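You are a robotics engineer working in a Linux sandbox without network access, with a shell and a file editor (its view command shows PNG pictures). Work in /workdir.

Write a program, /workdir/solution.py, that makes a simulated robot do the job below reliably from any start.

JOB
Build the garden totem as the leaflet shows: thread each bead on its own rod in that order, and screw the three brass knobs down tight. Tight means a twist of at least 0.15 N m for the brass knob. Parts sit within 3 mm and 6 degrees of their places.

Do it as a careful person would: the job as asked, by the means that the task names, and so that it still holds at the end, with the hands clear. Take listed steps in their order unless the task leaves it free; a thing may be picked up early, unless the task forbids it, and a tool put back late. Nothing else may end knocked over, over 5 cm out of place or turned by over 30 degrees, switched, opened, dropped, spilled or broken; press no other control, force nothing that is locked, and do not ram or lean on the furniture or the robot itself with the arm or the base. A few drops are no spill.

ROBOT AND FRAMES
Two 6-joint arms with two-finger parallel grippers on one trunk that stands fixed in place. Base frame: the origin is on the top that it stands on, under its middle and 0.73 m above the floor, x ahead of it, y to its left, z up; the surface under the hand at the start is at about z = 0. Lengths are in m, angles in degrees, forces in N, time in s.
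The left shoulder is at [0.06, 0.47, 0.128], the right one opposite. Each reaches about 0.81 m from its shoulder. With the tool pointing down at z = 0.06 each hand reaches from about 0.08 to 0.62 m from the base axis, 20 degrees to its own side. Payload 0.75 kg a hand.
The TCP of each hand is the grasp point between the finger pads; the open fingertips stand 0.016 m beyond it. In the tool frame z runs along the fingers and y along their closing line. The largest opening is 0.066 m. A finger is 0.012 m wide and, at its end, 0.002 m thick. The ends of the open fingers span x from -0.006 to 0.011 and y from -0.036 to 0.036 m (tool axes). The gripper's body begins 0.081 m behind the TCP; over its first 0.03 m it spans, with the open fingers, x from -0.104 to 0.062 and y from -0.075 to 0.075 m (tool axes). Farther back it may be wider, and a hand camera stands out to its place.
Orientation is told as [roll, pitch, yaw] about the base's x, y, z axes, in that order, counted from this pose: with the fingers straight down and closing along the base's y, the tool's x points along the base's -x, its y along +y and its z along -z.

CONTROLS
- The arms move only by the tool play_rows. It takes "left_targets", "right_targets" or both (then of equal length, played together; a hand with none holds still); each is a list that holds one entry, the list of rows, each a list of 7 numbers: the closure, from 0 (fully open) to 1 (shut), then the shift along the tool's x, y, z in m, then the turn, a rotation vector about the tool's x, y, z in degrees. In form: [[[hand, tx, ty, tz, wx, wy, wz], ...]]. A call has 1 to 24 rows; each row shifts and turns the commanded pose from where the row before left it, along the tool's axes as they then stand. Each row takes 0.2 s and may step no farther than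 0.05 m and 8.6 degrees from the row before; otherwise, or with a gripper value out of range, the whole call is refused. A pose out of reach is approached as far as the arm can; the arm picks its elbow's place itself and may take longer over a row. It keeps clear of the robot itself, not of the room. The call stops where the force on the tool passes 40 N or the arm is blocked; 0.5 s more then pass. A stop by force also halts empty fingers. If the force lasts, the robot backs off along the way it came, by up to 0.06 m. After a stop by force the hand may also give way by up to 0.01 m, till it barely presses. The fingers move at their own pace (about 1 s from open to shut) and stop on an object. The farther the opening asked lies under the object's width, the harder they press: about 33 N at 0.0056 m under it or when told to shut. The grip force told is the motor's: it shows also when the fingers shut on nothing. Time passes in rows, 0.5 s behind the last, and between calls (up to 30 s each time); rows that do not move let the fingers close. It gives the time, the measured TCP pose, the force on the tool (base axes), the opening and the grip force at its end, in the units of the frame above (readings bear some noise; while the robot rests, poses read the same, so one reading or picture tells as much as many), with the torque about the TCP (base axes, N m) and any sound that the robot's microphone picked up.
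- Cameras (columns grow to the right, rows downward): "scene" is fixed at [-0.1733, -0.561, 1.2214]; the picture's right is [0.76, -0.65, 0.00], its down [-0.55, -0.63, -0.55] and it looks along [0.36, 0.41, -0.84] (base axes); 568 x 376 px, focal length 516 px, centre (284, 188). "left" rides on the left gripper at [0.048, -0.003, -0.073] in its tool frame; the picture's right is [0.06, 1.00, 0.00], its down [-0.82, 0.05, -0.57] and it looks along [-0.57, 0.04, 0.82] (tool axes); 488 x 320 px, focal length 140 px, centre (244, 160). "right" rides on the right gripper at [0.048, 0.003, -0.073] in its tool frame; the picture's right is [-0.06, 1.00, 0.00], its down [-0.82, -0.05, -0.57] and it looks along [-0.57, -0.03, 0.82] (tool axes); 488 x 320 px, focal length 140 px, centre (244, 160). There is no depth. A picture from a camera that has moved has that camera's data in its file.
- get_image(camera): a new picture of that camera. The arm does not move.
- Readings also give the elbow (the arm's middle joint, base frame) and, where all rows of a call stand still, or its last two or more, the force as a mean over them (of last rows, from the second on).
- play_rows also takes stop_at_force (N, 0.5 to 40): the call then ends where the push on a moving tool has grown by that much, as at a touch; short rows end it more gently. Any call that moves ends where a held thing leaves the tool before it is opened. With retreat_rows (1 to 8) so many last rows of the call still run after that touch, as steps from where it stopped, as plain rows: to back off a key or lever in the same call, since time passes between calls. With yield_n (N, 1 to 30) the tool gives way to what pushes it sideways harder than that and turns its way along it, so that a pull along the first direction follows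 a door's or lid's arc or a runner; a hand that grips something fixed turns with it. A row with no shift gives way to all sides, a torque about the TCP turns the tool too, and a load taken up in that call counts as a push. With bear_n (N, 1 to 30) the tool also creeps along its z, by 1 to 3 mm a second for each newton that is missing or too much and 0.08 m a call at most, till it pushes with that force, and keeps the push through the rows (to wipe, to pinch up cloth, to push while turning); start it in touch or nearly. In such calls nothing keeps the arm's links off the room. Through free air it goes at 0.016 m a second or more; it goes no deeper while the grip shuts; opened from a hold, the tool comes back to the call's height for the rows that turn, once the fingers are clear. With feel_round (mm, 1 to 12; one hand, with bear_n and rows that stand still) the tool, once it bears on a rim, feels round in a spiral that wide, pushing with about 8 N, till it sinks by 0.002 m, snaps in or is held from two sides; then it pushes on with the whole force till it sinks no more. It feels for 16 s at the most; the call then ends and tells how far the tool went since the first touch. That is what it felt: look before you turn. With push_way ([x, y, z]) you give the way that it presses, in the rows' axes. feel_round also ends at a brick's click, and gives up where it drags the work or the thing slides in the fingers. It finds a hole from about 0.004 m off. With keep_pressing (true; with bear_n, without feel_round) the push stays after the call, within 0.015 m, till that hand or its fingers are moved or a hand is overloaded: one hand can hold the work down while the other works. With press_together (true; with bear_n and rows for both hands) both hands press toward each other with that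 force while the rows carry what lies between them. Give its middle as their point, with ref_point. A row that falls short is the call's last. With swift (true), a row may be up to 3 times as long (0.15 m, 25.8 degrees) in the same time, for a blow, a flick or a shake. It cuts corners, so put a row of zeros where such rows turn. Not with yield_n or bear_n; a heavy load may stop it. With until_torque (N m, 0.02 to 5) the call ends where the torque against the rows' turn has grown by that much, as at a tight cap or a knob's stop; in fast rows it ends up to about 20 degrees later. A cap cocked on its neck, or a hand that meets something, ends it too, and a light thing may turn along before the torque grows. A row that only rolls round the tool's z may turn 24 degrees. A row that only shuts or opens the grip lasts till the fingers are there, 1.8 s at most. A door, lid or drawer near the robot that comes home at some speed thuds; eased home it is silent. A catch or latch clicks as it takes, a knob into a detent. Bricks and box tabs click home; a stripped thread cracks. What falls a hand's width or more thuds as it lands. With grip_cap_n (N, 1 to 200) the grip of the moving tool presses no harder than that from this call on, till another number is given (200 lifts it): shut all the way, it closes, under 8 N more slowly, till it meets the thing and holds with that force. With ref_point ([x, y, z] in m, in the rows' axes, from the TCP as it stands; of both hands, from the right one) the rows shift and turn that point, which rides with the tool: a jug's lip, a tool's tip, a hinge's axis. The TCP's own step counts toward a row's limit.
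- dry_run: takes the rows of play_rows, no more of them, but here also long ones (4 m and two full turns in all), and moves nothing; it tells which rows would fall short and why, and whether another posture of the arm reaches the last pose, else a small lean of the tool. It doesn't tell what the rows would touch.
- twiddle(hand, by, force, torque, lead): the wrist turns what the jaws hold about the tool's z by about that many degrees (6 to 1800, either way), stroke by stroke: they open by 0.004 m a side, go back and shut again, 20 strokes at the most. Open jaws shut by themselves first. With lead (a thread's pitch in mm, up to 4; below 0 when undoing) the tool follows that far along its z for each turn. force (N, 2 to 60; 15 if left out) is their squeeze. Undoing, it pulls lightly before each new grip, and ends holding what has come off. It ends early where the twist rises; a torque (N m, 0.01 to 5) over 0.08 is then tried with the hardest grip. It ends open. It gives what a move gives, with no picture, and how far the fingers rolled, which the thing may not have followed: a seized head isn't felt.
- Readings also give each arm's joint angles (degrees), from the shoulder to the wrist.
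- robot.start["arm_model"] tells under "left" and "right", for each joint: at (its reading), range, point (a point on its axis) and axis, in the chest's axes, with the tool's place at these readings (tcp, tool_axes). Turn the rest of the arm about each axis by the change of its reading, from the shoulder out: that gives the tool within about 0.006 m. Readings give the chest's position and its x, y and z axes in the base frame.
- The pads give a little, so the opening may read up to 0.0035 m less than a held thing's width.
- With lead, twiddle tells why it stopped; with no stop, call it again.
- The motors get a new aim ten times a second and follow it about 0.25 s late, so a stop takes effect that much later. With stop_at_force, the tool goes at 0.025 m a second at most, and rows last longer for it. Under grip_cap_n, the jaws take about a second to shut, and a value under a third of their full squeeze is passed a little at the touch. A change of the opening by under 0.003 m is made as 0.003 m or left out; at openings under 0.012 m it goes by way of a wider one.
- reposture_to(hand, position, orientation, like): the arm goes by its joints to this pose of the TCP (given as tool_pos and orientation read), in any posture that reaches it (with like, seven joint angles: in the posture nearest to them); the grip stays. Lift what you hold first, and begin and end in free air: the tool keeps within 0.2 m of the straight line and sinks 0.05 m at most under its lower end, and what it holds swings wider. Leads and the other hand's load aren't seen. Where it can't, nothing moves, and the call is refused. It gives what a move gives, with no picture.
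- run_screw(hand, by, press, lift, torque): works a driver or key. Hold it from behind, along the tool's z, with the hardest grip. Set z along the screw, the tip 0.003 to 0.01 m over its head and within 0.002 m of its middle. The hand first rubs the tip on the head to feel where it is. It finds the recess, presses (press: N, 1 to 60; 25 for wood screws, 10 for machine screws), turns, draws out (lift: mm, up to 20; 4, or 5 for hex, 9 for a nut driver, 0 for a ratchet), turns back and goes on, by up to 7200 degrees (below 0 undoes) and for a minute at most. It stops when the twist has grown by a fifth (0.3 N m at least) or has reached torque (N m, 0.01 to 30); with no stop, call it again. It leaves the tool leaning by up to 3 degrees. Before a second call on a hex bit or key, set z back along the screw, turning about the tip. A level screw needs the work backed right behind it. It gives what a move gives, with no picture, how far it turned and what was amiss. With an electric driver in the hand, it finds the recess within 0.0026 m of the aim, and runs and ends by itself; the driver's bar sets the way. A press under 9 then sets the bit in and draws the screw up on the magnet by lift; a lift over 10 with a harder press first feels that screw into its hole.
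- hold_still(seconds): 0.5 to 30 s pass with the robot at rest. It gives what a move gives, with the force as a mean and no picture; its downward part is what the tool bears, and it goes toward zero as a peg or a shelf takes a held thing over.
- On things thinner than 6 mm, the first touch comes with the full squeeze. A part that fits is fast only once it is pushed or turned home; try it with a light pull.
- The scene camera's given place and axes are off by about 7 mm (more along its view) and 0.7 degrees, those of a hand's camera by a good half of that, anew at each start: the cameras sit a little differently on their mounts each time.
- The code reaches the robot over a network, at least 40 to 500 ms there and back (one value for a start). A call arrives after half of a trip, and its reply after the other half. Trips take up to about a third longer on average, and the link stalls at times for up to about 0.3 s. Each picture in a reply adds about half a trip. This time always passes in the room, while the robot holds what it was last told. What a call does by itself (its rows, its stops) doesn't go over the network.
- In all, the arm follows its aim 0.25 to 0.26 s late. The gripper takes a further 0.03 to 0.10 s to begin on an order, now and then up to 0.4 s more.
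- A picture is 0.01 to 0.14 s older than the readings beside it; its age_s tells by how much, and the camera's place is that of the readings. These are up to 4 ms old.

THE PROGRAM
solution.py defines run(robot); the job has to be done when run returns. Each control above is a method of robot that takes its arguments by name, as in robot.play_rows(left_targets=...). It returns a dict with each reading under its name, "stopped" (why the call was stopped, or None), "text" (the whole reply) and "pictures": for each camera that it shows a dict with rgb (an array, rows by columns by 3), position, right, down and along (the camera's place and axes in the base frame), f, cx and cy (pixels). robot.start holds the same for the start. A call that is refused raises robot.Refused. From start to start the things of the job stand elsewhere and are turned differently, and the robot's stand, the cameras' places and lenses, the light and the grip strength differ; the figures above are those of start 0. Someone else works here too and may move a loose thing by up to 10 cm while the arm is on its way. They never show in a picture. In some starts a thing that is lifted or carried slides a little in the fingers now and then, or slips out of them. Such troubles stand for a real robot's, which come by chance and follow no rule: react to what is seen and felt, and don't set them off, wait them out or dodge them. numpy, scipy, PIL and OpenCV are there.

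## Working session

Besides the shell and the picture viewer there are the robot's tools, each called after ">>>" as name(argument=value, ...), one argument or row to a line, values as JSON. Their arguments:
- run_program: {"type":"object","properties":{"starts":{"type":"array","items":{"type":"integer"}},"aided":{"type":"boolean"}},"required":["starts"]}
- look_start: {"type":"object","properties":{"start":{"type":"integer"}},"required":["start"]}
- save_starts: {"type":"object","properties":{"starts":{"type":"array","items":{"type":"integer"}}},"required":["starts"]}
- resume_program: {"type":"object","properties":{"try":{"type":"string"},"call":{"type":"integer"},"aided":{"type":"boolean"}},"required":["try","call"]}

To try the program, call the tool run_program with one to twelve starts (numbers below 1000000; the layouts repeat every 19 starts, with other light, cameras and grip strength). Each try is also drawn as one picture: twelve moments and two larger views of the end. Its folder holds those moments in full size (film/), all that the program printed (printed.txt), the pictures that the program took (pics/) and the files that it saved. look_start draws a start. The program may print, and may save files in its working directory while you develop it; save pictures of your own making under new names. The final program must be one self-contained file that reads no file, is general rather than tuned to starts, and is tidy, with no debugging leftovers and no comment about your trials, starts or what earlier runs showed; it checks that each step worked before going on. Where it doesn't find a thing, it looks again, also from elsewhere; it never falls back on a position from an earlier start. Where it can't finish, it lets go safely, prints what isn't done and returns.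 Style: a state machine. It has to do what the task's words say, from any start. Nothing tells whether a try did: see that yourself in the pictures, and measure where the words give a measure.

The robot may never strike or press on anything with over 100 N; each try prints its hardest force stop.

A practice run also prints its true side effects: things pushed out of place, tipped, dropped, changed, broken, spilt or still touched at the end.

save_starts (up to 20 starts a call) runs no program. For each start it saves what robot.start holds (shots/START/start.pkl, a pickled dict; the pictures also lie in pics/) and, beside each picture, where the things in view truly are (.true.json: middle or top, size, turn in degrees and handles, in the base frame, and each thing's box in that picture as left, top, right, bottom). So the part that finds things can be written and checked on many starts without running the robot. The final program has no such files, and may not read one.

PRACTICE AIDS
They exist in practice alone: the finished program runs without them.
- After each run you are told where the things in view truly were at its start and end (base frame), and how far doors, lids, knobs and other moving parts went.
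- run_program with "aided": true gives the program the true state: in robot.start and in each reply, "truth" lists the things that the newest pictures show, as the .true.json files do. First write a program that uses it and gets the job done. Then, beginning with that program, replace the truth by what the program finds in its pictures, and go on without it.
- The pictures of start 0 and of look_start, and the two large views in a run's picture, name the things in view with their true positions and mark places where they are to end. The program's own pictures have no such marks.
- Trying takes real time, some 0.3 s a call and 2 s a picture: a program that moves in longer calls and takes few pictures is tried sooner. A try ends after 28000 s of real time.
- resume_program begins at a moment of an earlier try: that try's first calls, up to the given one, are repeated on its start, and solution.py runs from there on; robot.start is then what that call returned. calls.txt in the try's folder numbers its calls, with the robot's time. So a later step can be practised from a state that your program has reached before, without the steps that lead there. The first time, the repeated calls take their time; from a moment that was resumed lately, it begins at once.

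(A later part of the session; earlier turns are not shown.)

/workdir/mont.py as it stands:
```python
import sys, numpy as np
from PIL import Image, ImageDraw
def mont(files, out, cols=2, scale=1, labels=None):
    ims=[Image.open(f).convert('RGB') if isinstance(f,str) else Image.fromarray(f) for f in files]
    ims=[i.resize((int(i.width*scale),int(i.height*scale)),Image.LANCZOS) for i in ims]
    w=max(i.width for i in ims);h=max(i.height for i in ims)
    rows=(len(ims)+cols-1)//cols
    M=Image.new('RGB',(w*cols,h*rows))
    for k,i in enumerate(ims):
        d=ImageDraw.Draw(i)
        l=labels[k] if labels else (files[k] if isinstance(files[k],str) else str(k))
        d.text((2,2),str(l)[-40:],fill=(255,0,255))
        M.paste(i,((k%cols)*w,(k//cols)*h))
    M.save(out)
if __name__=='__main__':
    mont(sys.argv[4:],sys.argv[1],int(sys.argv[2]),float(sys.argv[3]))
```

>>> run_program(
  starts=[3],
  aided=true,
)

```text
start 3: the program ran to its end; ended at 40 s after 23 calls; force stops 0; side effects: none; picture: runs/002_start3/film.png
truly, at the start (base frame, m): totem base middle [0.31, 0.015, 0.101], turned -90.0 degrees; disc bead middle [0.35, 0.349, 0.021], turned 90.0 degrees; round bead middle [0.222, -0.265, 0.026], turned 70.0 degrees; tapered bead middle [0.287, -0.238, 0.024], turned 175.0 degrees; disc bead middle [0.506, 0.302, 0.015], turned -99.0 degrees; barrel bead middle [0.187, 0.27, 0.015], turned 90.0 degrees; barrel bead middle [0.26, 0.267, 0.025], turned 90.0 degrees; disc bead middle [0.423, 0.027, 0.021], turned -132.0 degrees; round bead middle [0.26, -0.155, 0.026], turned 90.0 degrees; tapered bead middle [0.259, 0.333, 0.024], turned 46.0 degrees; disc bead middle [0.426, -0.275, 0.021], turned 57.0 degrees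; round bead middle [0.34, -0.361, 0.026], turned 179.0 degrees; round bead middle [0.35, 0.267, 0.026], turned 90.0 degrees; disc bead middle [0.412, 0.256, 0.021], turned 0.0 degrees; tapered bead middle [0.395, -0.382, 0.014], turned 2.0 degrees; barrel bead middle [0.341, -0.165, 0.025], turned -146.0 degrees
truly, at the end (base frame, m): totem base middle [0.31, 0.015, 0.101], turned -90.0 degrees; disc bead middle [0.35, 0.349, 0.021], turned 90.0 degrees; round bead middle [0.222, -0.265, 0.026], turned 70.0 degrees; tapered bead middle [0.287, -0.238, 0.024], turned 175.0 degrees; disc bead middle [0.506, 0.302, 0.015], turned -99.0 degrees; barrel bead middle [0.187, 0.27, 0.015], turned 90.0 degrees; barrel bead middle [0.26, 0.267, 0.025], turned 90.0 degrees; disc bead middle [0.423, 0.027, 0.021], turned -132.0 degrees; round bead middle [0.26, -0.155, 0.026], turned 90.0 degrees; tapered bead middle [0.259, 0.333, 0.024], turned 46.0 degrees; disc bead middle [0.426, -0.275, 0.021], turned 57.0 degrees; round bead middle [0.34, -0.361, 0.026], turned 179.0 degrees; round bead middle [0.35, 0.267, 0.026], turned 90.0 degrees; disc bead middle [0.412, 0.256, 0.021], turned 0.0 degrees; tapered bead middle [0.395, -0.382, 0.014], turned 2.0 degrees; barrel bead middle [0.341, -0.165, 0.025], turned -146.0 degrees
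.4  0.3 ] [0. 0. 0.] got [0.254  0.3985 0.298 ] [-0.2 -0.2 -0.1] F [2.1, -1.3, 2.3] 1.6 None []
time: 1.6
left_tool_pos: [0.254, 0.3985, 0.298]
left_orientation: [-0.2, -0.2, -0.1]
left_wrist_force: [2.1, -1.3, 2.3]
left_torque: [-0.04, -0.12, 0.04]
left_finger_gap: 0.0659
left_gripper_force: 0.0
left_joint angles: [20.1, -27.3, 0.0, 102.7, 0.2, 104.4, 19.9]
left_elbow: [-0.019, 0.4989, 0.422]
right_tool_pos: [0.3476, -0.0679, 0.234]
right_orientation: [-0.7, 0.5, 0.1]
right_wrist_force: [0.8, 2.0, 0.8]
right_torque: [0.02, 0.04, 0.01]
right_finger_gap: 0.0659
right_gripper_force: 0.0
right_joint angles: [54.5, 31.9, 0.0, 42.1, 0.0, 106.8, 54.3]
right_elbow: [0.1819, -0.2999, 0.351]
left joints allow a turn about the tool's z of: [190.0, -150.0]
chest position: [-0.0001, -0.0001, 0.1279]
chest axes: [[1.0, 0.0, 0.0], [0.0, 1.0, 0.0], [0.0, 0.0, 1.0]]
cmd [ 0.3475 -0.0678  0.2341] [-0.7  0.5  0.1] got [ 0.3475 -0.0678  0.234 ] [-0.7  0.5  0.1] F [0.9, 1.3, -0.2] 2.6 None []
cmd [ 0.3475 -0.0678  0.2341] [-0.7  0.5  0.1] got [ 0.3475 -0.0678  0.2339] [-0.7  0.5  0.1] F [0.8, 1.2, 1.3] 3.5 None []
cmd [ 0.3475 -0.0678  0.2341] [-0.7  0.5  0.1] got [ 0.3475 -0.0678  0.2339] [-0.8  0.5  0.1] F [1.0, 0.6, 0.0] 4.5 None []
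cmd [ 0.35 -0.05  0.3 ] [0. 0. 0.] got [ 0.3466 -0.061   0.2705] [0.  0.  0.1] F [-0.9, -3.0, -1.1] 5.6 None []
taken
dict_keys(['stopped', 'text', 'taken', 'truth', 'pictures'])
cmd [ 0.4  -0.03  0.3 ] [  0. -50.   0.] got [ 0.3988 -0.0369  0.2534] [ -2.4 -49.1   1.6] F [3.5, 8.0, 1.7] 8.6 None []
cmd [ 0.56 -0.1   0.29] [  0. -45.   0.] got [ 0.5545 -0.1127  0.259 ] [  0.3 -44.9  -0.3] F [-6.0, -5.7, -3.4] 16.7 None []
cmd [0.56 0.   0.29] [  0. -45.   0.] got [ 0.5579 -0.064   0.2595] [  0.2 -44.7  -0.2] F [-1.4, -3.3, -1.1] 19.7 None []
cmd [0.56 0.1  0.29] [  0. -45.   0.] got [ 0.5567 -0.0627  0.2592] [  0.2 -44.7  -0. ] F [0.3, -0.5, -0.4] 20.9 None []
cmd [0.53 0.1  0.21] [  0. -45.   0.] got [ 0.5296 -0.0593  0.1571] [ -2.  -43.2   1.2] F [7.1, 7.8, 0.6] 25.4 None []
cmd [0.53 0.   0.21] [  0. -45.   0.] got [ 0.5298 -0.1589  0.1618] [ -1.  -43.3   0.5] F [5.6, 5.7, 0.7] 30.5 None []
cmd [ 0.53 -0.1   0.21] [  0. -45.   0.] got [ 0.5306 -0.2589  0.1653] [ -0.6 -43.4   0.3] F [5.4, 4.9, 0.7] 35.5 None []
cmd [ 0.5 -0.1  0.3] [  0. -30.   0.] got [ 0.4988 -0.2599  0.2532] [ -0.5 -28.5   0.1] F [-1.5, -0.1, -3.0] 37.3 None []
cmd [ 0.3  -0.35  0.3 ] [0. 0. 0.] got [ 0.3008 -0.5115  0.2637] [ 0.9  0.1 -0.1] F [3.3, -0.4, 1.8] 39.9 None []
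```

```bash
cd /workdir; ls -R runs/002_start3 | head -60; cat runs/002_start3/calls.txt; head -c 1500 runs/002_start3/printed.txt; python3 - <<'E'
import pickle
L=pickle.load(open('runs/002_start3/log.pkl','rb'))
for r in L:
    if 'time' in r and r['time'] in (5.6,19.7,20.9): print(r['text'],'\n')
for r in L:
    if 'pictures' in r and r['pictures']: print([t['name'] for t in r['truth']] if isinstance(r['truth'],list) else r['truth']); break
E
```

```text
runs/002_start3:
calls.txt
film
film.png
log.pkl
pics
printed.txt
solution.py

runs/002_start3/film:
00_0s.png
01_6s.png
02_6s.png
03_17s.png
04_25s.png
05_25s.png
06_30s.png
07_30s.png
08_36s.png
09_40s.png
10_40s.png
11_40s.png

runs/002_start3/pics:
000_left.json
000_left.png
000_right.json
000_right.png
000_scene.json
000_scene.png
007_right.json
007_right.png
009_right.json
009_right.png
012_right.json
012_right.png
014_right.json
014_right.png
016_right.json
016_right.png
019_right.json
019_right.png
022_right.json
022_right.png
025_right.json
025_right.png
028_scene.json
028_scene.png
1 1.6 s play_rows
2 2.6 s play_rows
3 3.5 s play_rows
4 4.5 s play_rows
5 5.6 s play_rows
6 5.8 s get_image
7 8.6 s play_rows
8 8.8 s get_image
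9 16.7 s play_rows
10 16.9 s get_image
11 19.7 s play_rows
12 19.9 s get_image
13 20.9 s play_rows
14 21.2 s get_image
15 25.4 s play_rows
16 25.7 s get_image
17 30.5 s play_rows
18 30.7 s get_image
19 35.5 s play_rows
20 35.7 s get_image
21 37.3 s play_rows
22 39.9 s play_rows
23 40.1 s get_image
dict_keys(['stopped', 'text', 'time', 'left_tool_pos', 'left_orientation', 'left_wrist_force', 'left_torque', 'left_finger_gap', 'left_gripper_force', 'left_joint angles', 'left_elbow', 'right_tool_pos', 'right_orientation', 'right_wrist_force', 'right_torque', 'right_finger_gap', 'right_gripper_force', 'right_joint angles', 'right_elbow', 'chest position', 'chest axes', 'truth', 'pictures', 'arm_model'])
['totem base', 'disc bead', 'round bead', 'tapered bead', 'disc bead', 'barrel bead', 'barrel bead', 'disc bead', 'round bead', 'tapered bead', 'disc bead', 'round bead', 'round bead', 'disc bead', 'tapered bead', 'barrel bead']
cmd [0.25 0.4  0.3 ] [0. 0. 0.] got [0.254  0.3985 0.298 ] [-0.2 -0.2 -0.1] F [2.1, -1.3, 2.3] 1.6 None []
time: 1.6
left_tool_pos: [0.254, 0.3985, 0.298]
left_orientation: [-0.2, -0.2, -0.1]
left_wrist_force: [2.1, -1.3, 2.3]
left_torque: [-0.04, -0.12, 0.04]
left_finger_gap: 0.0659
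left_gripper_force: 0.0
left_joint angles: [20.1, -27.3, 0.0, 102.7, 0.2, 104.4, 19.9]
left_elbow: [-0.019, 0.4989, 0.422]
right_tool_pos: [0.3476, -0.0679, 0.234]
right_orientation: [-0.7, 0.5, 0.1]
right_wrist_force: [0.8, 2.0, 0.8]
right_torque: [0.02, 0.04, 0.01]
right_finger_gap: 0.0659
right_gripper_force: 0.0
right_joint angles: [54.5, 31.9, 0.0, 42.1, 0.0, 106.8, 54.3]
right_elbow: [0.1819, -0.2999, 0.351]
left joints allow a turn about the tool's z of: [190.0, -150.0]
chest position: [-0.0001, -0.0001, 0.1279]
chest axes: [[1.0, 0.0, 0.0], [0.0, 1.0, 0.0], [0.0,time: 5.6
left_tool_pos: [0.2525, 0.3994, 0.2975]
left_orientation: [-0.2, 0.0, -0.1]
left_wrist_force: [1.6, -0.7, 1.1]
left_torque: [-0.01, -0.13, 0.03]
left_finger_gap: 0.0659
left_gripper_force: 0.1
left_joint angles: [19.9, -27.4, 0.0, 102.9, 0.2, 104.6, 19.9]
left_elbow: [-0.0199, 0.499, 0.422]
right_tool_pos: [0.3466, -0.061, 0.2705]
right_orientation: [0.0, 0.0, 0.1]
right_wrist_force: [-0.9, -3.0, -1.1]
right_torque: [0.11, -0.05, -0.05]
right_finger_gap: 0.0659
right_gripper_force: 0.0
right_joint angles: [55.0, 42.5, 0.0, 15.0, 0.0, 122.5, 54.8]
right_elbow: [0.2021, -0.268, 0.3088]
right hand out of reach, approached as far as the arm can: row 2 (row 2: the arm is stretched; short by 0.034 m and 0.0 degrees)
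right joints allow a turn about the tool's z of: [120.0, -230.0]
chest position: [-0.0001, -0.0001, 0.1279]
chest axes: [[1.0, 0.0, 0.0], [0.0, 1.0, 0.0], [0.0, 0.0, 1.0]] 

time: 19.7
left_tool_pos: [0.2512, 0.4, 0.2972]
left_orientation: [-0.2, 0.1, 0.0]
left_wrist_force: [1.0, -0.4, 0.6]
left_torque: [0.02, -0.01, 0.02]
left_finger_gap: 0.0659
left_gripper_force: 0.0
left_joint angles: [19.9, -27.7, 0.0, 103.1, 0.3, 104.7, 19.9]
left_elbow: [-0.0211, 0.4989, 0.4211]
right_tool_pos: [0.5579, -0.064, 0.2595]
right_orientation: [0.2, -44.7, -0.2]
right_wrist_force: [-1.4, -3.3, -1.1]
right_torque: [0.08, -0.07, 0.06]
right_finger_gap: 0.0659
right_gripper_force: 0.0
right_joint angles: [48.6, 50.7, 0.0, 13.7, -32.0, 83.5, 43.0]
right_elbow: [0.2381, -0.267, 0.2719]
right hand out of reach, approached as far as the arm can: row 2 (row 2: the arm is stretched; short by 0.018 m and 0.0 degrees)
right joints allow a turn about the tool's z of: [130.0, -220.0]
chest position: [-0.0001, -0.0001, 0.1279]
chest axes: [[1.0, 0.0, 0.0], [0.0, 1.0, 0.0], [0.0, 0.0, 1.0]] 

time: 20.9
left_tool_pos: [0.2511, 0.4, 0.2972]
left_orientation: [-0.2, 0.1, 0.0]
left_wrist_force: [0.6, -0.8, 0.1]
left_torque: [-0.01, -0.02, -0.01]
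left_finger_gap: 0.0659
left_gripper_force: 0.1
left_joint angles: [19.9, -27.7, 0.0, 103.1, 0.3, 104.7, 19.9]
left_elbow: [-0.0211, 0.4989, 0.4211]
right_tool_pos: [0.5567, -0.0627, 0.2592]
right_orientation: [0.2, -44.7, 0.0]
right_wrist_force: [0.3, -0.5, -0.4]
right_torque: [0.0, -0.01, 0.02]
right_finger_gap: 0.0659
right_gripper_force: 0.0
right_joint angles: [48.8, 51.6, 0.0, 12.0, -31.9, 84.2, 42.5]
right_elbow: [0.239, -0.2651, 0.268]
right hand out of reach, approached as far as the arm can: row 1 (row 1: the arm is stretched; short by 0.033 m and 0.0 degrees)
right joints allow a turn about the tool's z of: [130.0, -220.0]
chest position: [-0.0001, -0.0001, 0.1279]
chest axes: [[1.0, 0.0, 0.0], [0.0, 1.0, 0.0], [0.0, 0.0, 1.0]] 

['totem base', 'disc bead', 'round bead', 'tapered bead', 'disc bead', 'barrel bead', 'barrel bead', 'disc bead', 'round bead', 'tapered bead', 'disc bead', 'round bead', 'round bead', 'disc bead', 'tapered bead', 'barrel bead']
```

View /workdir/runs/002_start3/film.png

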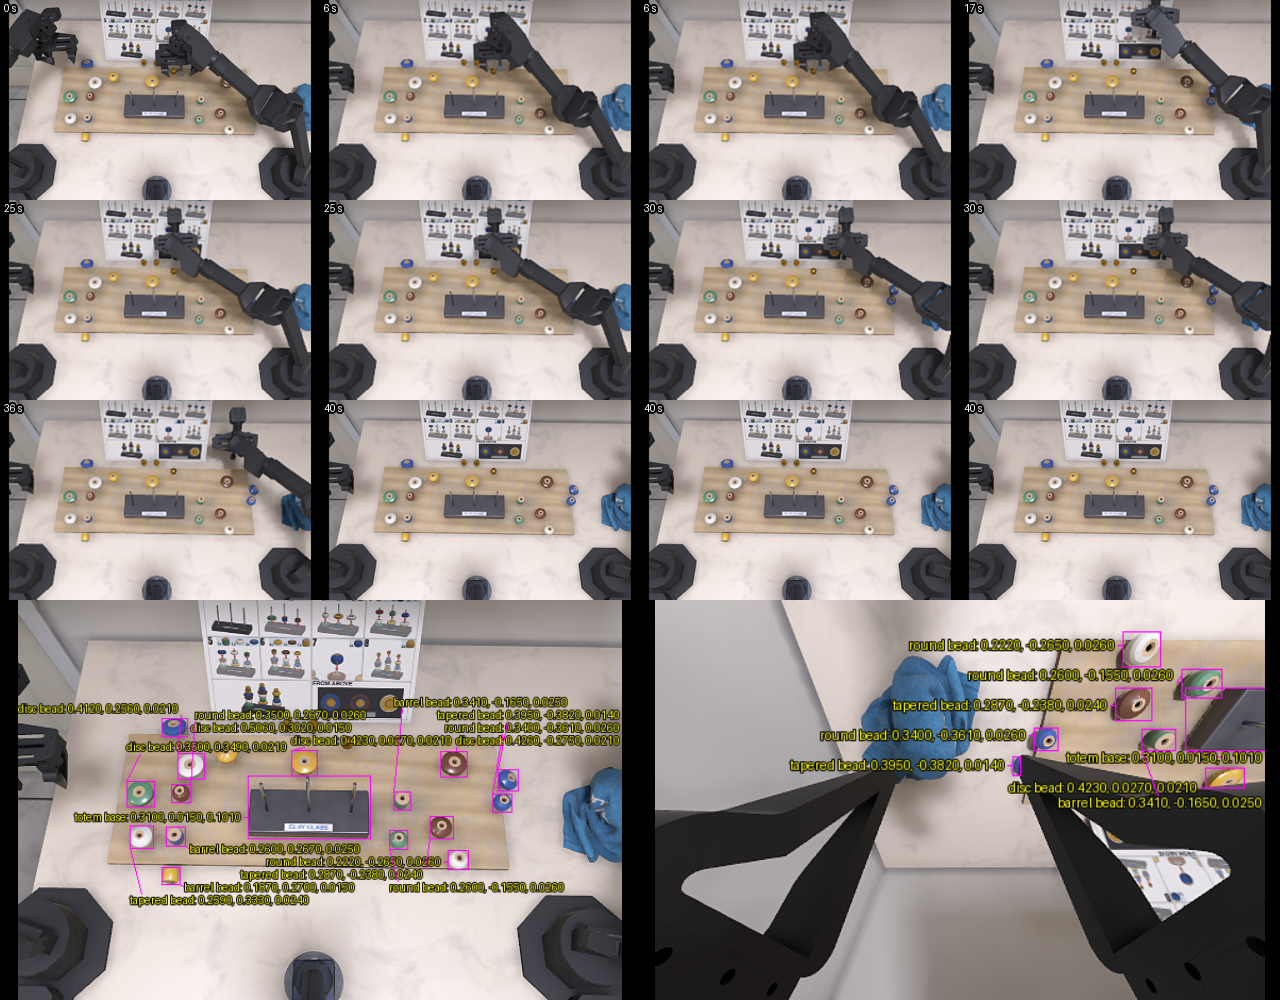

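```bash
cd /workdir; python3 - <<'E'
from mont import mont
from PIL import Image
import numpy as np
fs=[f'runs/002_start3/pics/{n}_right.png' for n in ['009','012','014','019','022','025']]
mont([np.array(Image.open(f).convert('RGB'))[::-1,::-1].copy() for f in fs],'v/a.png',2,2,labels=fs)
E
```

```text
(no output)
```

View /workdir/v/a.png

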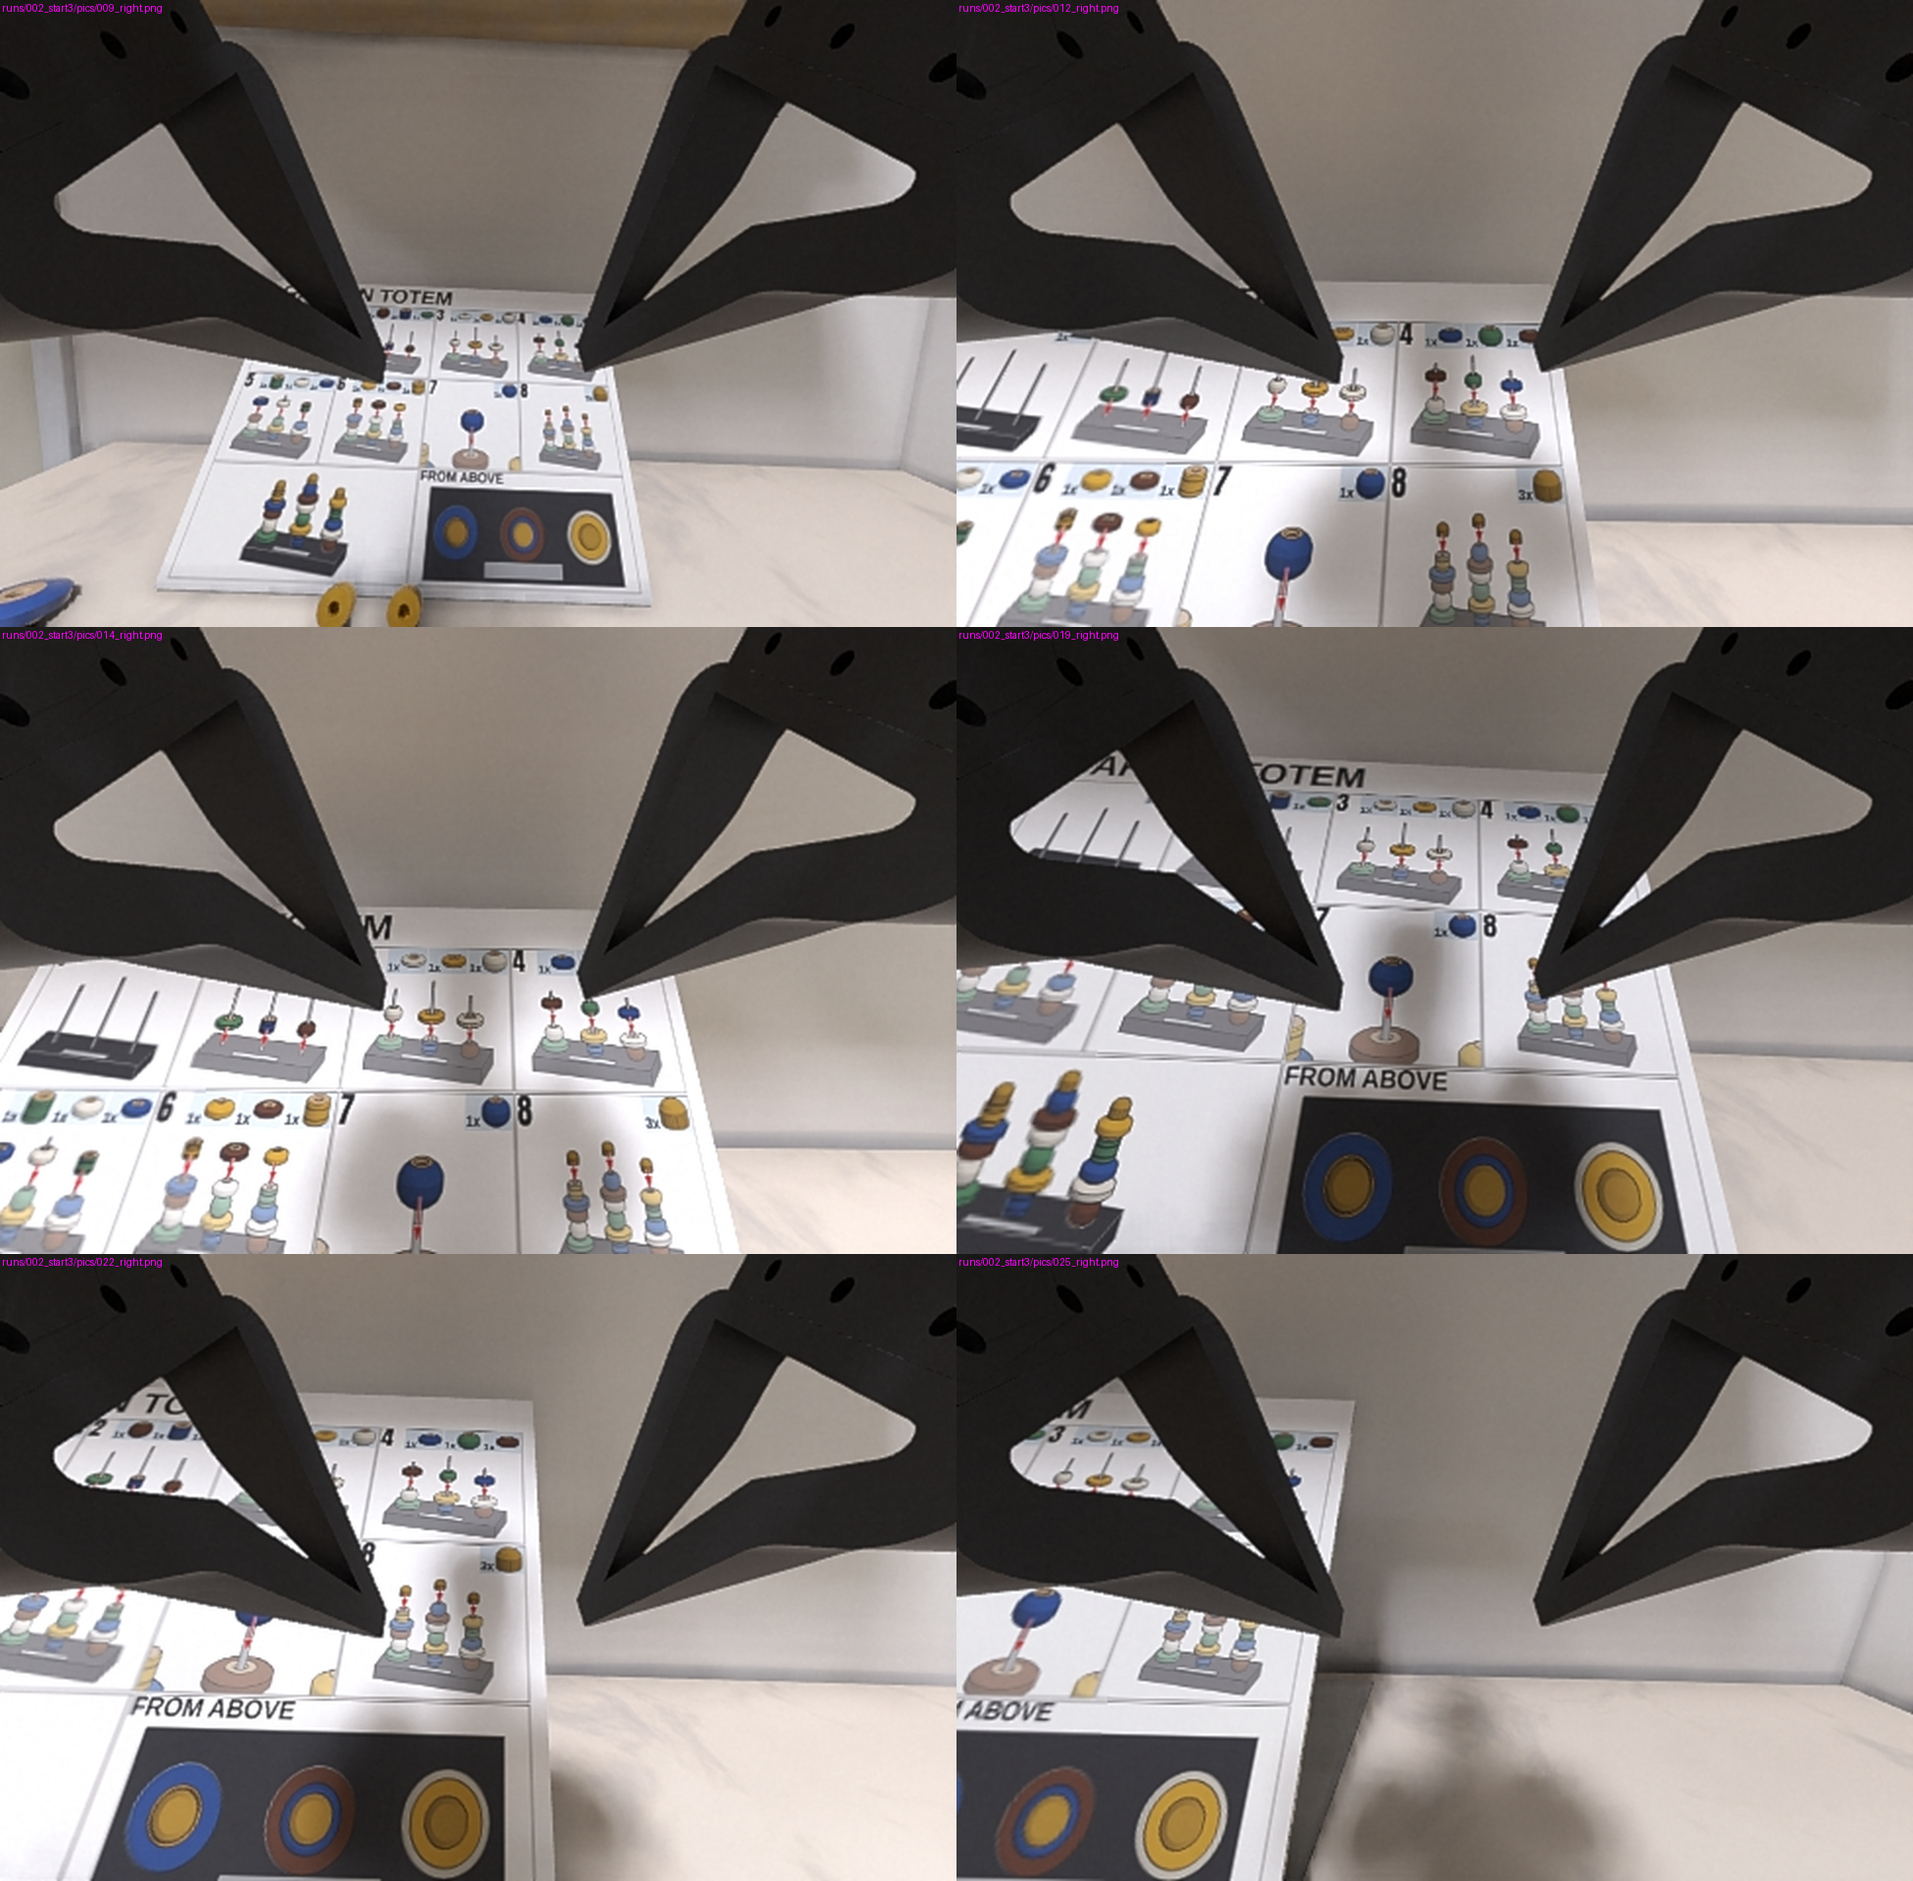

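```bash
cd /workdir; pip list 2>/dev/null | head -40; which gcc g++ cc; cat > lib0.py <<'E'
import numpy as np, pickle
from scipy.spatial.transform import Rotation as Ro
np.set_printoptions(precision=4,suppress=True,linewidth=200)
R0=np.diag([-1,1,-1.])
def rot(rpy): return Ro.from_euler('xyz',rpy,degrees=True).as_matrix()@R0
def rpy(R): return Ro.from_matrix(R@R0).as_euler('xyz',degrees=True)
def Rz(a):
    c,s=np.cos(a),np.sin(a);return np.array([[c,-s,0],[s,c,0],[0,0,1.]])
def Ry(a):
    c,s=np.cos(a),np.sin(a);return np.array([[c,0,s],[0,1,0],[-s,0,c]])
SH={'left':np.array([0.06,0.47,0.128]),'right':np.array([0.06,-0.47,0.128])}
L1,A1,L2,L3=0.3059,np.radians(11.22),0.3,0.1998
def qread(h,r):
    q=np.radians(np.array(r[h+'_joint angles']))[[0,1,3,4,5,6]]
    return q*([-1,1,1,-1,1,-1] if h=='left' else 1)
def fk(h,q):
    B=Rz(q[0]);e=SH[h]+B@Ry(q[1]+A1)@[0,0,L1]
    F=B@Ry(q[1]+q[2]);w=e+F@[0,0,L2]
    R=F@Rz(q[3])@Ry(q[4])@Rz(q[5])
    return w+R[:,2]*L3,R
def ik(h,p,R,near=None):
    w=np.array(p)-R[:,2]*L3-SH[h];d=np.linalg.norm(w)
    if d>L1+L2-0.002: return None
    q1=np.arctan2(w[1],w[0]);r=np.hypot(w[0],w[1])
    b=np.arccos((d*d-L1*L1-L2*L2)/(2*L1*L2))
    u=np.arctan2(r,w[2])-np.arctan2(L2*np.sin(b),L1+L2*np.cos(b))
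    M=(Rz(q1)@Ry(u+b)).T@R
    q=np.array([q1,u-A1,b+A1,np.arctan2(M[1,2],M[0,2]),np.arccos(np.clip(M[2,2],-1,1)),np.arctan2(M[2,1],-M[2,0])])
    return q
def tool(az,tilt,roll=0):
    """fingers lean by tilt towards azimuth az; roll about the fingers"""
    return Rz(np.radians(az))@Ry(np.radians(180-tilt))@Rz(np.radians(roll))
LOG=[]
class Arm:
    def __init__(s,robot,h):
        s.r=robot;s.h=h;s.last=robot.start;s.g=0
        s.p,s.R=s.pose()
    def pose(s):
        return np.array(s.last[s.h+'_tool_pos']),rot(s.last[s.h+'_orientation'])
    def play(s,rows,**k):
        r=s.r.play_rows(**{s.h+'_targets':[[list(map(float,x)) for x in rows]]},**k)
        s.note(r);return r
    def note(s,r):
        s.last=r;r['cmd']=(s.h,s.p,s.R);LOG.append(r)
        p,R=s.pose()
        extra=[l for l in r['text'].split('\n') if not l.startswith(('left_','right_','chest','time')) and 'joints allow' not in l]
        print(s.h,'cmd',s.p,'err mm',((p-s.p)*1000).round(1),'deg',Ro.from_matrix(R@s.R.T).as_rotvec(degrees=True).round(1),'F',r[s.h+'_wrist_force'],'gap',r[s.h+'_finger_gap'],r[s.h+'_gripper_force'],'t',r['time'],r['stopped'],extra)
    def rows(s,poses):
        out=[]
        for p,R in poses:
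            out.append([s.g,*(s.R.T@(p-s.p)),*Ro.from_matrix(s.R.T@R).as_rotvec(degrees=True)]);s.p,s.R=p,R
        return out
    def run(s,poses,**k):
        for i in range(0,len(poses),24): r=s.play(s.rows(poses[i:i+24]),**k)
        return r
    def go(s,p,R=None,step=0.04,ang=7,**k):
        p=np.array(p,float);R=s.R if R is None else R
        w=Ro.from_matrix(s.R.T@R).as_rotvec(degrees=True)
        n=int(max(1,np.ceil(np.linalg.norm(p-s.p)/step),np.ceil(np.linalg.norm(w)/ang)))
        return s.run([(s.p+(p-s.p)*i/n,s.R@Ro.from_rotvec(w*i/n,degrees=True).as_matrix()) for i in range(1,n+1)],**k)
    def pic(s,c=None):
        r=s.r.get_image(camera=c or s.h);r['state']={k:v for k,v in s.last.items() if k not in('pictures','truth')};LOG.append(r);return r
def save():
    pickle.dump(LOG,open('log.pkl','wb'))
E
python3 - <<'E'
from lib0 import *
L=pickle.load(open('runs/002_start3/log.pkl','rb'))
for r in L[:14]:
    if 'time' in r:
        for h in ['left','right']:
            q=qread(h,r);p,R=fk(h,q);Rr=rot(r[h+'_orientation'])
            print(h,((p-r[h+'_tool_pos'])*1000).round(1),Ro.from_matrix(R@Rr.T).as_rotvec(degrees=True).round(2),np.degrees(ik(h,r[h+'_tool_pos'],Rr)-q).round(2) if ik(h,r[h+'_tool_pos'],Rr) is not None else None)
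E
```

```text
left [-0.5 -0.  -0.2] [-0.05  0.08 -0.15] [-0.02  0.06 -0.09  0.08 -0.03 -0.15]
right [-0.3  0.6  0.2] [ 0.05 -0.03  0.1 ] [-0.07 -0.06  0.14 -0.   -0.02  0.02]
left [-0.2 -0.1 -0.1] [-0.02  0.07 -0.05] [ 0.   -0.01 -0.01  0.04 -0.04 -0.04]
right [-0.2  0.5  0.2] [ 0.05 -0.03  0.1 ] [-0.06 -0.05  0.12 -0.   -0.01  0.04]
left [-0.1 -0.2  0. ] [-0.02 -0.03 -0.05] [ 0.05  0.02 -0.02  0.01  0.02  0.01]
right [-0.2  0.5  0.3] [ 0.05 -0.03  0.1 ] [-0.06 -0.06  0.16 -0.   -0.04  0.04]
left [-0.2 -0.1  0.1] [ 0.02  0.07 -0.05] [ 0.04 -0.01  0.03  0.01 -0.08 -0.01]
right [-0.4  0.4 -0.2] [0.07 0.03 0.1 ] [-0.03  0.04 -0.11 -0.06  0.11  0.05]
left [-0.1  0.2 -0.4] [0.05 0.16 0.05] [-0.06 -0.05 -0.04  0.01 -0.07 -0.01]
right [-0.   0.3 -0.1] [-0.   0.   0.1] None
left [0.  0.1 0.1] [ 0.02 -0.03  0.05] [-0.01  0.02 -0.   -0.03  0.01  0.03]
right [ 0.3 -0.1 -0.4] [-0.02  0.11  0.05] [ 0.06 -0.02  0.   -0.13  0.05  0.11]
left [-0.3  0.2 -0.4] [ 0.09  0.15 -0.05] [ 0.   -0.03 -0.06 -0.03 -0.09 -0.06]
right [ 0.4 -0.5 -0. ] [-0.05  0.05  0.09] [ 0.08  0.01  0.   -0.1   0.02  0.2 ]
left [-0.5 -0.1 -0. ] [-0.04  0.09 -0.08] [ 0.01  0.03 -0.03  0.07 -0.07 -0.05]
right [ 0.  -0.3  0.1] [-0.01  0.01  0.05] None
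left [-0.4 -0.1 -0. ] [-0.04  0.09 -0.08] [ 0.    0.02 -0.02  0.07 -0.07 -0.06]
right [-0.1  0.5 -0.3] [-0.04  0.07  0.11] Nonewhich: no gcc in (/usr/local/sbin:/usr/local/bin:/usr/sbin:/usr/bin:/sbin:/bin)
which: no g++ in (/usr/local/sbin:/usr/local/bin:/usr/sbin:/usr/bin:/sbin:/bin)
which: no cc in (/usr/local/sbin:/usr/local/bin:/usr/sbin:/usr/bin:/sbin:/bin)
```

```bash
cd /workdir; cat > exp1.py <<'E'
def okpath(h,p0,R0_,p1,R1):
    w=Ro.from_matrix(R0_.T@R1).as_rotvec();prev=None
    for t in np.linspace(0,1,25):
        q=ik(h,p0+(p1-p0)*t,R0_@Ro.from_rotvec(w*t).as_matrix())
        if q is None: return False
        q=np.degrees(q)
        if not(-100<q[1]<68 and 18<q[2]<170 and abs(q[3])<150 and 20<q[4]<122 and abs(q[5])<165): return False
        if prev is not None and abs(q-prev).max()>40: return False
        prev=q
    return True
def poses(h,p,R,n,rng):
    sg=1 if h=='left' else -1
    out=[]
    while len(out)<n:
        P=np.array([rng.uniform(0.22,0.42),sg*rng.uniform(0.1,0.38),rng.uniform(0.09,0.27)])
        if abs(P[1])<0.26 and P[2]<0.22 : continue
        az=np.degrees(np.arctan2(P[1]-SH[h][1],P[0]-0.06))
        Q=tool(az+rng.uniform(-60,60),rng.uniform(0,35),0)@Rz(np.radians(rng.uniform(-130,130)))
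        mid=(P+p)/2
        if (abs(P[1])<0.26 or abs(p[1])<0.26) and min(P[2],p[2])<0.2 and max(abs(P[1]),abs(p[1]))<0.33: continue
        if min(abs(P[1]),abs(p[1]))<0.18 and min(P[2],p[2])<0.2: continue
        # looks at the beads
        c=P+Q@[0.048,0,-0.073];d=Q@[0.0,0,1];hit=c-d*c[2]/d[2]
        if not(0.22<hit[0]<0.45 and 0.08<sg*hit[1]<0.36): continue
        if okpath(h,p,R,P,Q): out.append((P,Q));p,R=P,Q
    return out
def run(robot):
    rng=np.random.default_rng(1)
    L=Arm(robot,'left');A=Arm(robot,'right')
    L.go([0.25,0.42,0.26],rot([0,0,0]))
    A.go([0.32,-0.25,0.25],rot([0,0,0]))
    A.pic()
    for P,Q in poses('right',A.p,A.R,22,rng):
        A.go(P,Q);A.pic()
    A.go([0.32,-0.3,0.24],A.R)
    A.go([0.32,-0.25,0.24],tool(45,0,0))
    A.go([0.33,-0.1,0.23],tool(55,30,0))
    print('steps')
    A.play([[0]*7]*5);A.play([[0]*7]*5)
    for ax in range(3):
        for st in [1,1,1,1,1,1,-1,-1,-1,-1,-1,-1,-1,-1,2]:
            d=np.zeros(3);d[ax]=st/1000
            A.go(A.p+d)
    A.go([0.3,-0.42,0.25],tool(10,0,0))
    L.go([0.32,0.25,0.25],rot([0,0,0]));L.pic()
    for P,Q in poses('left',L.p,L.R,16,rng):
        L.go(P,Q);L.pic()
    save()
E
cat lib0.py exp1.py > solution.py
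```

```text
(no output)
```

>>> run_program(
  starts=[3],
)

```text
start 3: the program ran to its end; ended at 188 s after 132 calls; force stops 0; side effects: none; picture: runs/003_start3/film.png
truly, at the start (base frame, m): totem base middle [0.31, 0.015, 0.101], turned -90.0 degrees; disc bead middle [0.35, 0.349, 0.021], turned 90.0 degrees; round bead middle [0.222, -0.265, 0.026], turned 70.0 degrees; tapered bead middle [0.287, -0.238, 0.024], turned 175.0 degrees; disc bead middle [0.506, 0.302, 0.015], turned -99.0 degrees; barrel bead middle [0.187, 0.27, 0.015], turned 90.0 degrees; barrel bead middle [0.26, 0.267, 0.025], turned 90.0 degrees; disc bead middle [0.423, 0.027, 0.021], turned -132.0 degrees; round bead middle [0.26, -0.155, 0.026], turned 90.0 degrees; tapered bead middle [0.259, 0.333, 0.024], turned 46.0 degrees; disc bead middle [0.426, -0.275, 0.021], turned 57.0 degrees; round bead middle [0.34, -0.361, 0.026], turned 179.0 degrees; round bead middle [0.35, 0.267, 0.026], turned 90.0 degrees; disc bead middle [0.412, 0.256, 0.021], turned 0.0 degrees; tapered bead middle [0.395, -0.382, 0.014], turned 2.0 degrees; barrel bead middle [0.341, -0.165, 0.025], turned -146.0 degrees
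truly, at the end (base frame, m): totem base middle [0.31, 0.015, 0.101], turned -90.0 degrees; disc bead middle [0.35, 0.349, 0.021], turned 90.0 degrees; round bead middle [0.222, -0.265, 0.026], turned 70.0 degrees; tapered bead middle [0.287, -0.238, 0.024], turned 175.0 degrees; disc bead middle [0.506, 0.302, 0.015], turned -99.0 degrees; barrel bead middle [0.187, 0.27, 0.015], turned 90.0 degrees; barrel bead middle [0.26, 0.267, 0.025], turned 90.0 degrees; disc bead middle [0.423, 0.027, 0.021], turned -132.0 degrees; round bead middle [0.26, -0.155, 0.026], turned 90.0 degrees; tapered bead middle [0.259, 0.333, 0.024], turned 46.0 degrees; disc bead middle [0.426, -0.275, 0.021], turned 57.0 degrees; round bead middle [0.34, -0.361, 0.026], turned 179.0 degrees; round bead middle [0.35, 0.267, 0.026], turned 90.0 degrees; disc bead middle [0.412, 0.256, 0.021], turned 0.0 degrees; tapered bead middle [0.395, -0.382, 0.014], turned 2.0 degrees; barrel bead middle [0.341, -0.165, 0.025], turned -146.0 degrees
  0.228] err mm [0.4 0.7 2.1] deg [ 0.2 -0.2 -0. ] F [2.6, 1.0, 2.2] gap 0.0659 0.2 t 130.8 None []
right cmd [ 0.33 -0.1   0.23] err mm [ 0.3  0.6 -0.1] deg [ 0.2 -0.2 -0. ] F [1.7, 2.5, 1.7] gap 0.0659 0.0 t 131.8 None []
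right cmd [ 0.3  -0.42  0.25] err mm [ 2.3  2.  -3.3] deg [0.8 0.6 0.4] F [2.8, 1.3, 0.7] gap 0.0659 0.0 t 134.3 None []
left cmd [0.32 0.25 0.25] err mm [-1.5  6.2  1.8] deg [ 0.  -0.1  0. ] F [-1.9, 1.6, -1.3] gap 0.0659 0.1 t 136.0 None []
left cmd [0.4059 0.3446 0.1144] err mm [ 0.4 -3.   7.6] deg [-0.6 -0.4 -0. ] F [1.4, -1.1, 2.6] gap 0.0659 0.0 t 138.5 None []
left cmd [0.284  0.2942 0.1869] err mm [ 1.1  1.9 -3.5] deg [0.5 0.1 0.2] F [2.2, -1.3, 0.0] gap 0.0659 0.0 t 140.3 None []
left cmd [0.3072 0.2674 0.1798] err mm [-3.1  2.8  1. ] deg [ 0.1 -0.5  0. ] F [-3.1, 1.7, -1.4] gap 0.0659 0.0 t 142.5 None []
left cmd [0.3551 0.3015 0.1935] err mm [-2.9  0.4  1.8] deg [-0.3 -0.4 -0.5] F [-3.3, 2.6, -2.3] gap 0.0659 0.2 t 146.0 None []
left cmd [0.2389 0.3543 0.2259] err mm [ 1.4 -0.  -0.9] deg [-0.  -0.1  0.2] F [2.8, -1.2, 1.0] gap 0.0659 0.0 t 149.8 None []
left cmd [0.2338 0.1252 0.2401] err mm [-1.9  3.8  0.1] deg [-0.  -0.5  0.5] F [-1.4, 3.9, -2.1] gap 0.0659 0.1 t 152.4 None []
left cmd [0.3651 0.2355 0.2317] err mm [ 1.4 -1.9 -6.5] deg [ 0.9  0.6 -0.4] F [3.6, -2.0, 1.7] gap 0.0659 0.1 t 155.1 None []
left cmd [0.3989 0.1761 0.2676] err mm [-2.3  3.9  1.8] deg [-0.  -0.4  0. ] F [-3.1, 3.0, -3.6] gap 0.0659 0.0 t 157.8 None []
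left cmd [0.2771 0.2706 0.2406] err mm [ 2.6 -1.9 -2. ] deg [ 0.2 -0.   0.3] F [3.2, -2.6, 1.5] gap 0.0659 0.0 t 162.3 None []
left cmd [0.309  0.2625 0.2365] err mm [-3.   1.7  0.6] deg [-0.2 -0.6 -0.4] F [-1.8, 0.4, -1.6] gap 0.0659 0.1 t 166.8 None []
left cmd [0.3226 0.3215 0.2697] err mm [-0.6 -1.1 -8.1] deg [0.4 1.  0.3] F [0.5, -0.8, -2.9] gap 0.0659 0.0 t 170.4 None []
left cmd [0.3798 0.3495 0.2661] err mm [-3.5  1.  -0.1] deg [-0.2 -0.3 -0.5] F [-4.1, 0.6, -1.5] gap 0.0659 0.1 t 174.8 None []
left cmd [0.3072 0.326  0.1322] err mm [ 2.3 -0.4 -1. ] deg [-0.1  0.2  0.3] F [2.2, -1.6, 0.2] gap 0.0659 0.0 t 176.9 None []
left cmd [0.2837 0.3068 0.1565] err mm [-1.3  0.6  1.1] deg [-0.1 -0.8  0.3] F [-3.6, 2.0, -2.3] gap 0.0659 0.0 t 179.9 None []
left cmd [0.235  0.3439 0.2463] err mm [-1.2 -0.1 -5.8] deg [0.1 0.3 0.2] F [0.0, -0.7, -2.4] gap 0.0659 0.1 t 185.8 None []
left cmd [0.2981 0.2993 0.2259] err mm [-4.2  1.8  0.5] deg [-0.8 -0.7  0.6] F [-2.6, 2.5, -2.4] gap 0.0659 0.1 t 187.6 None []
```

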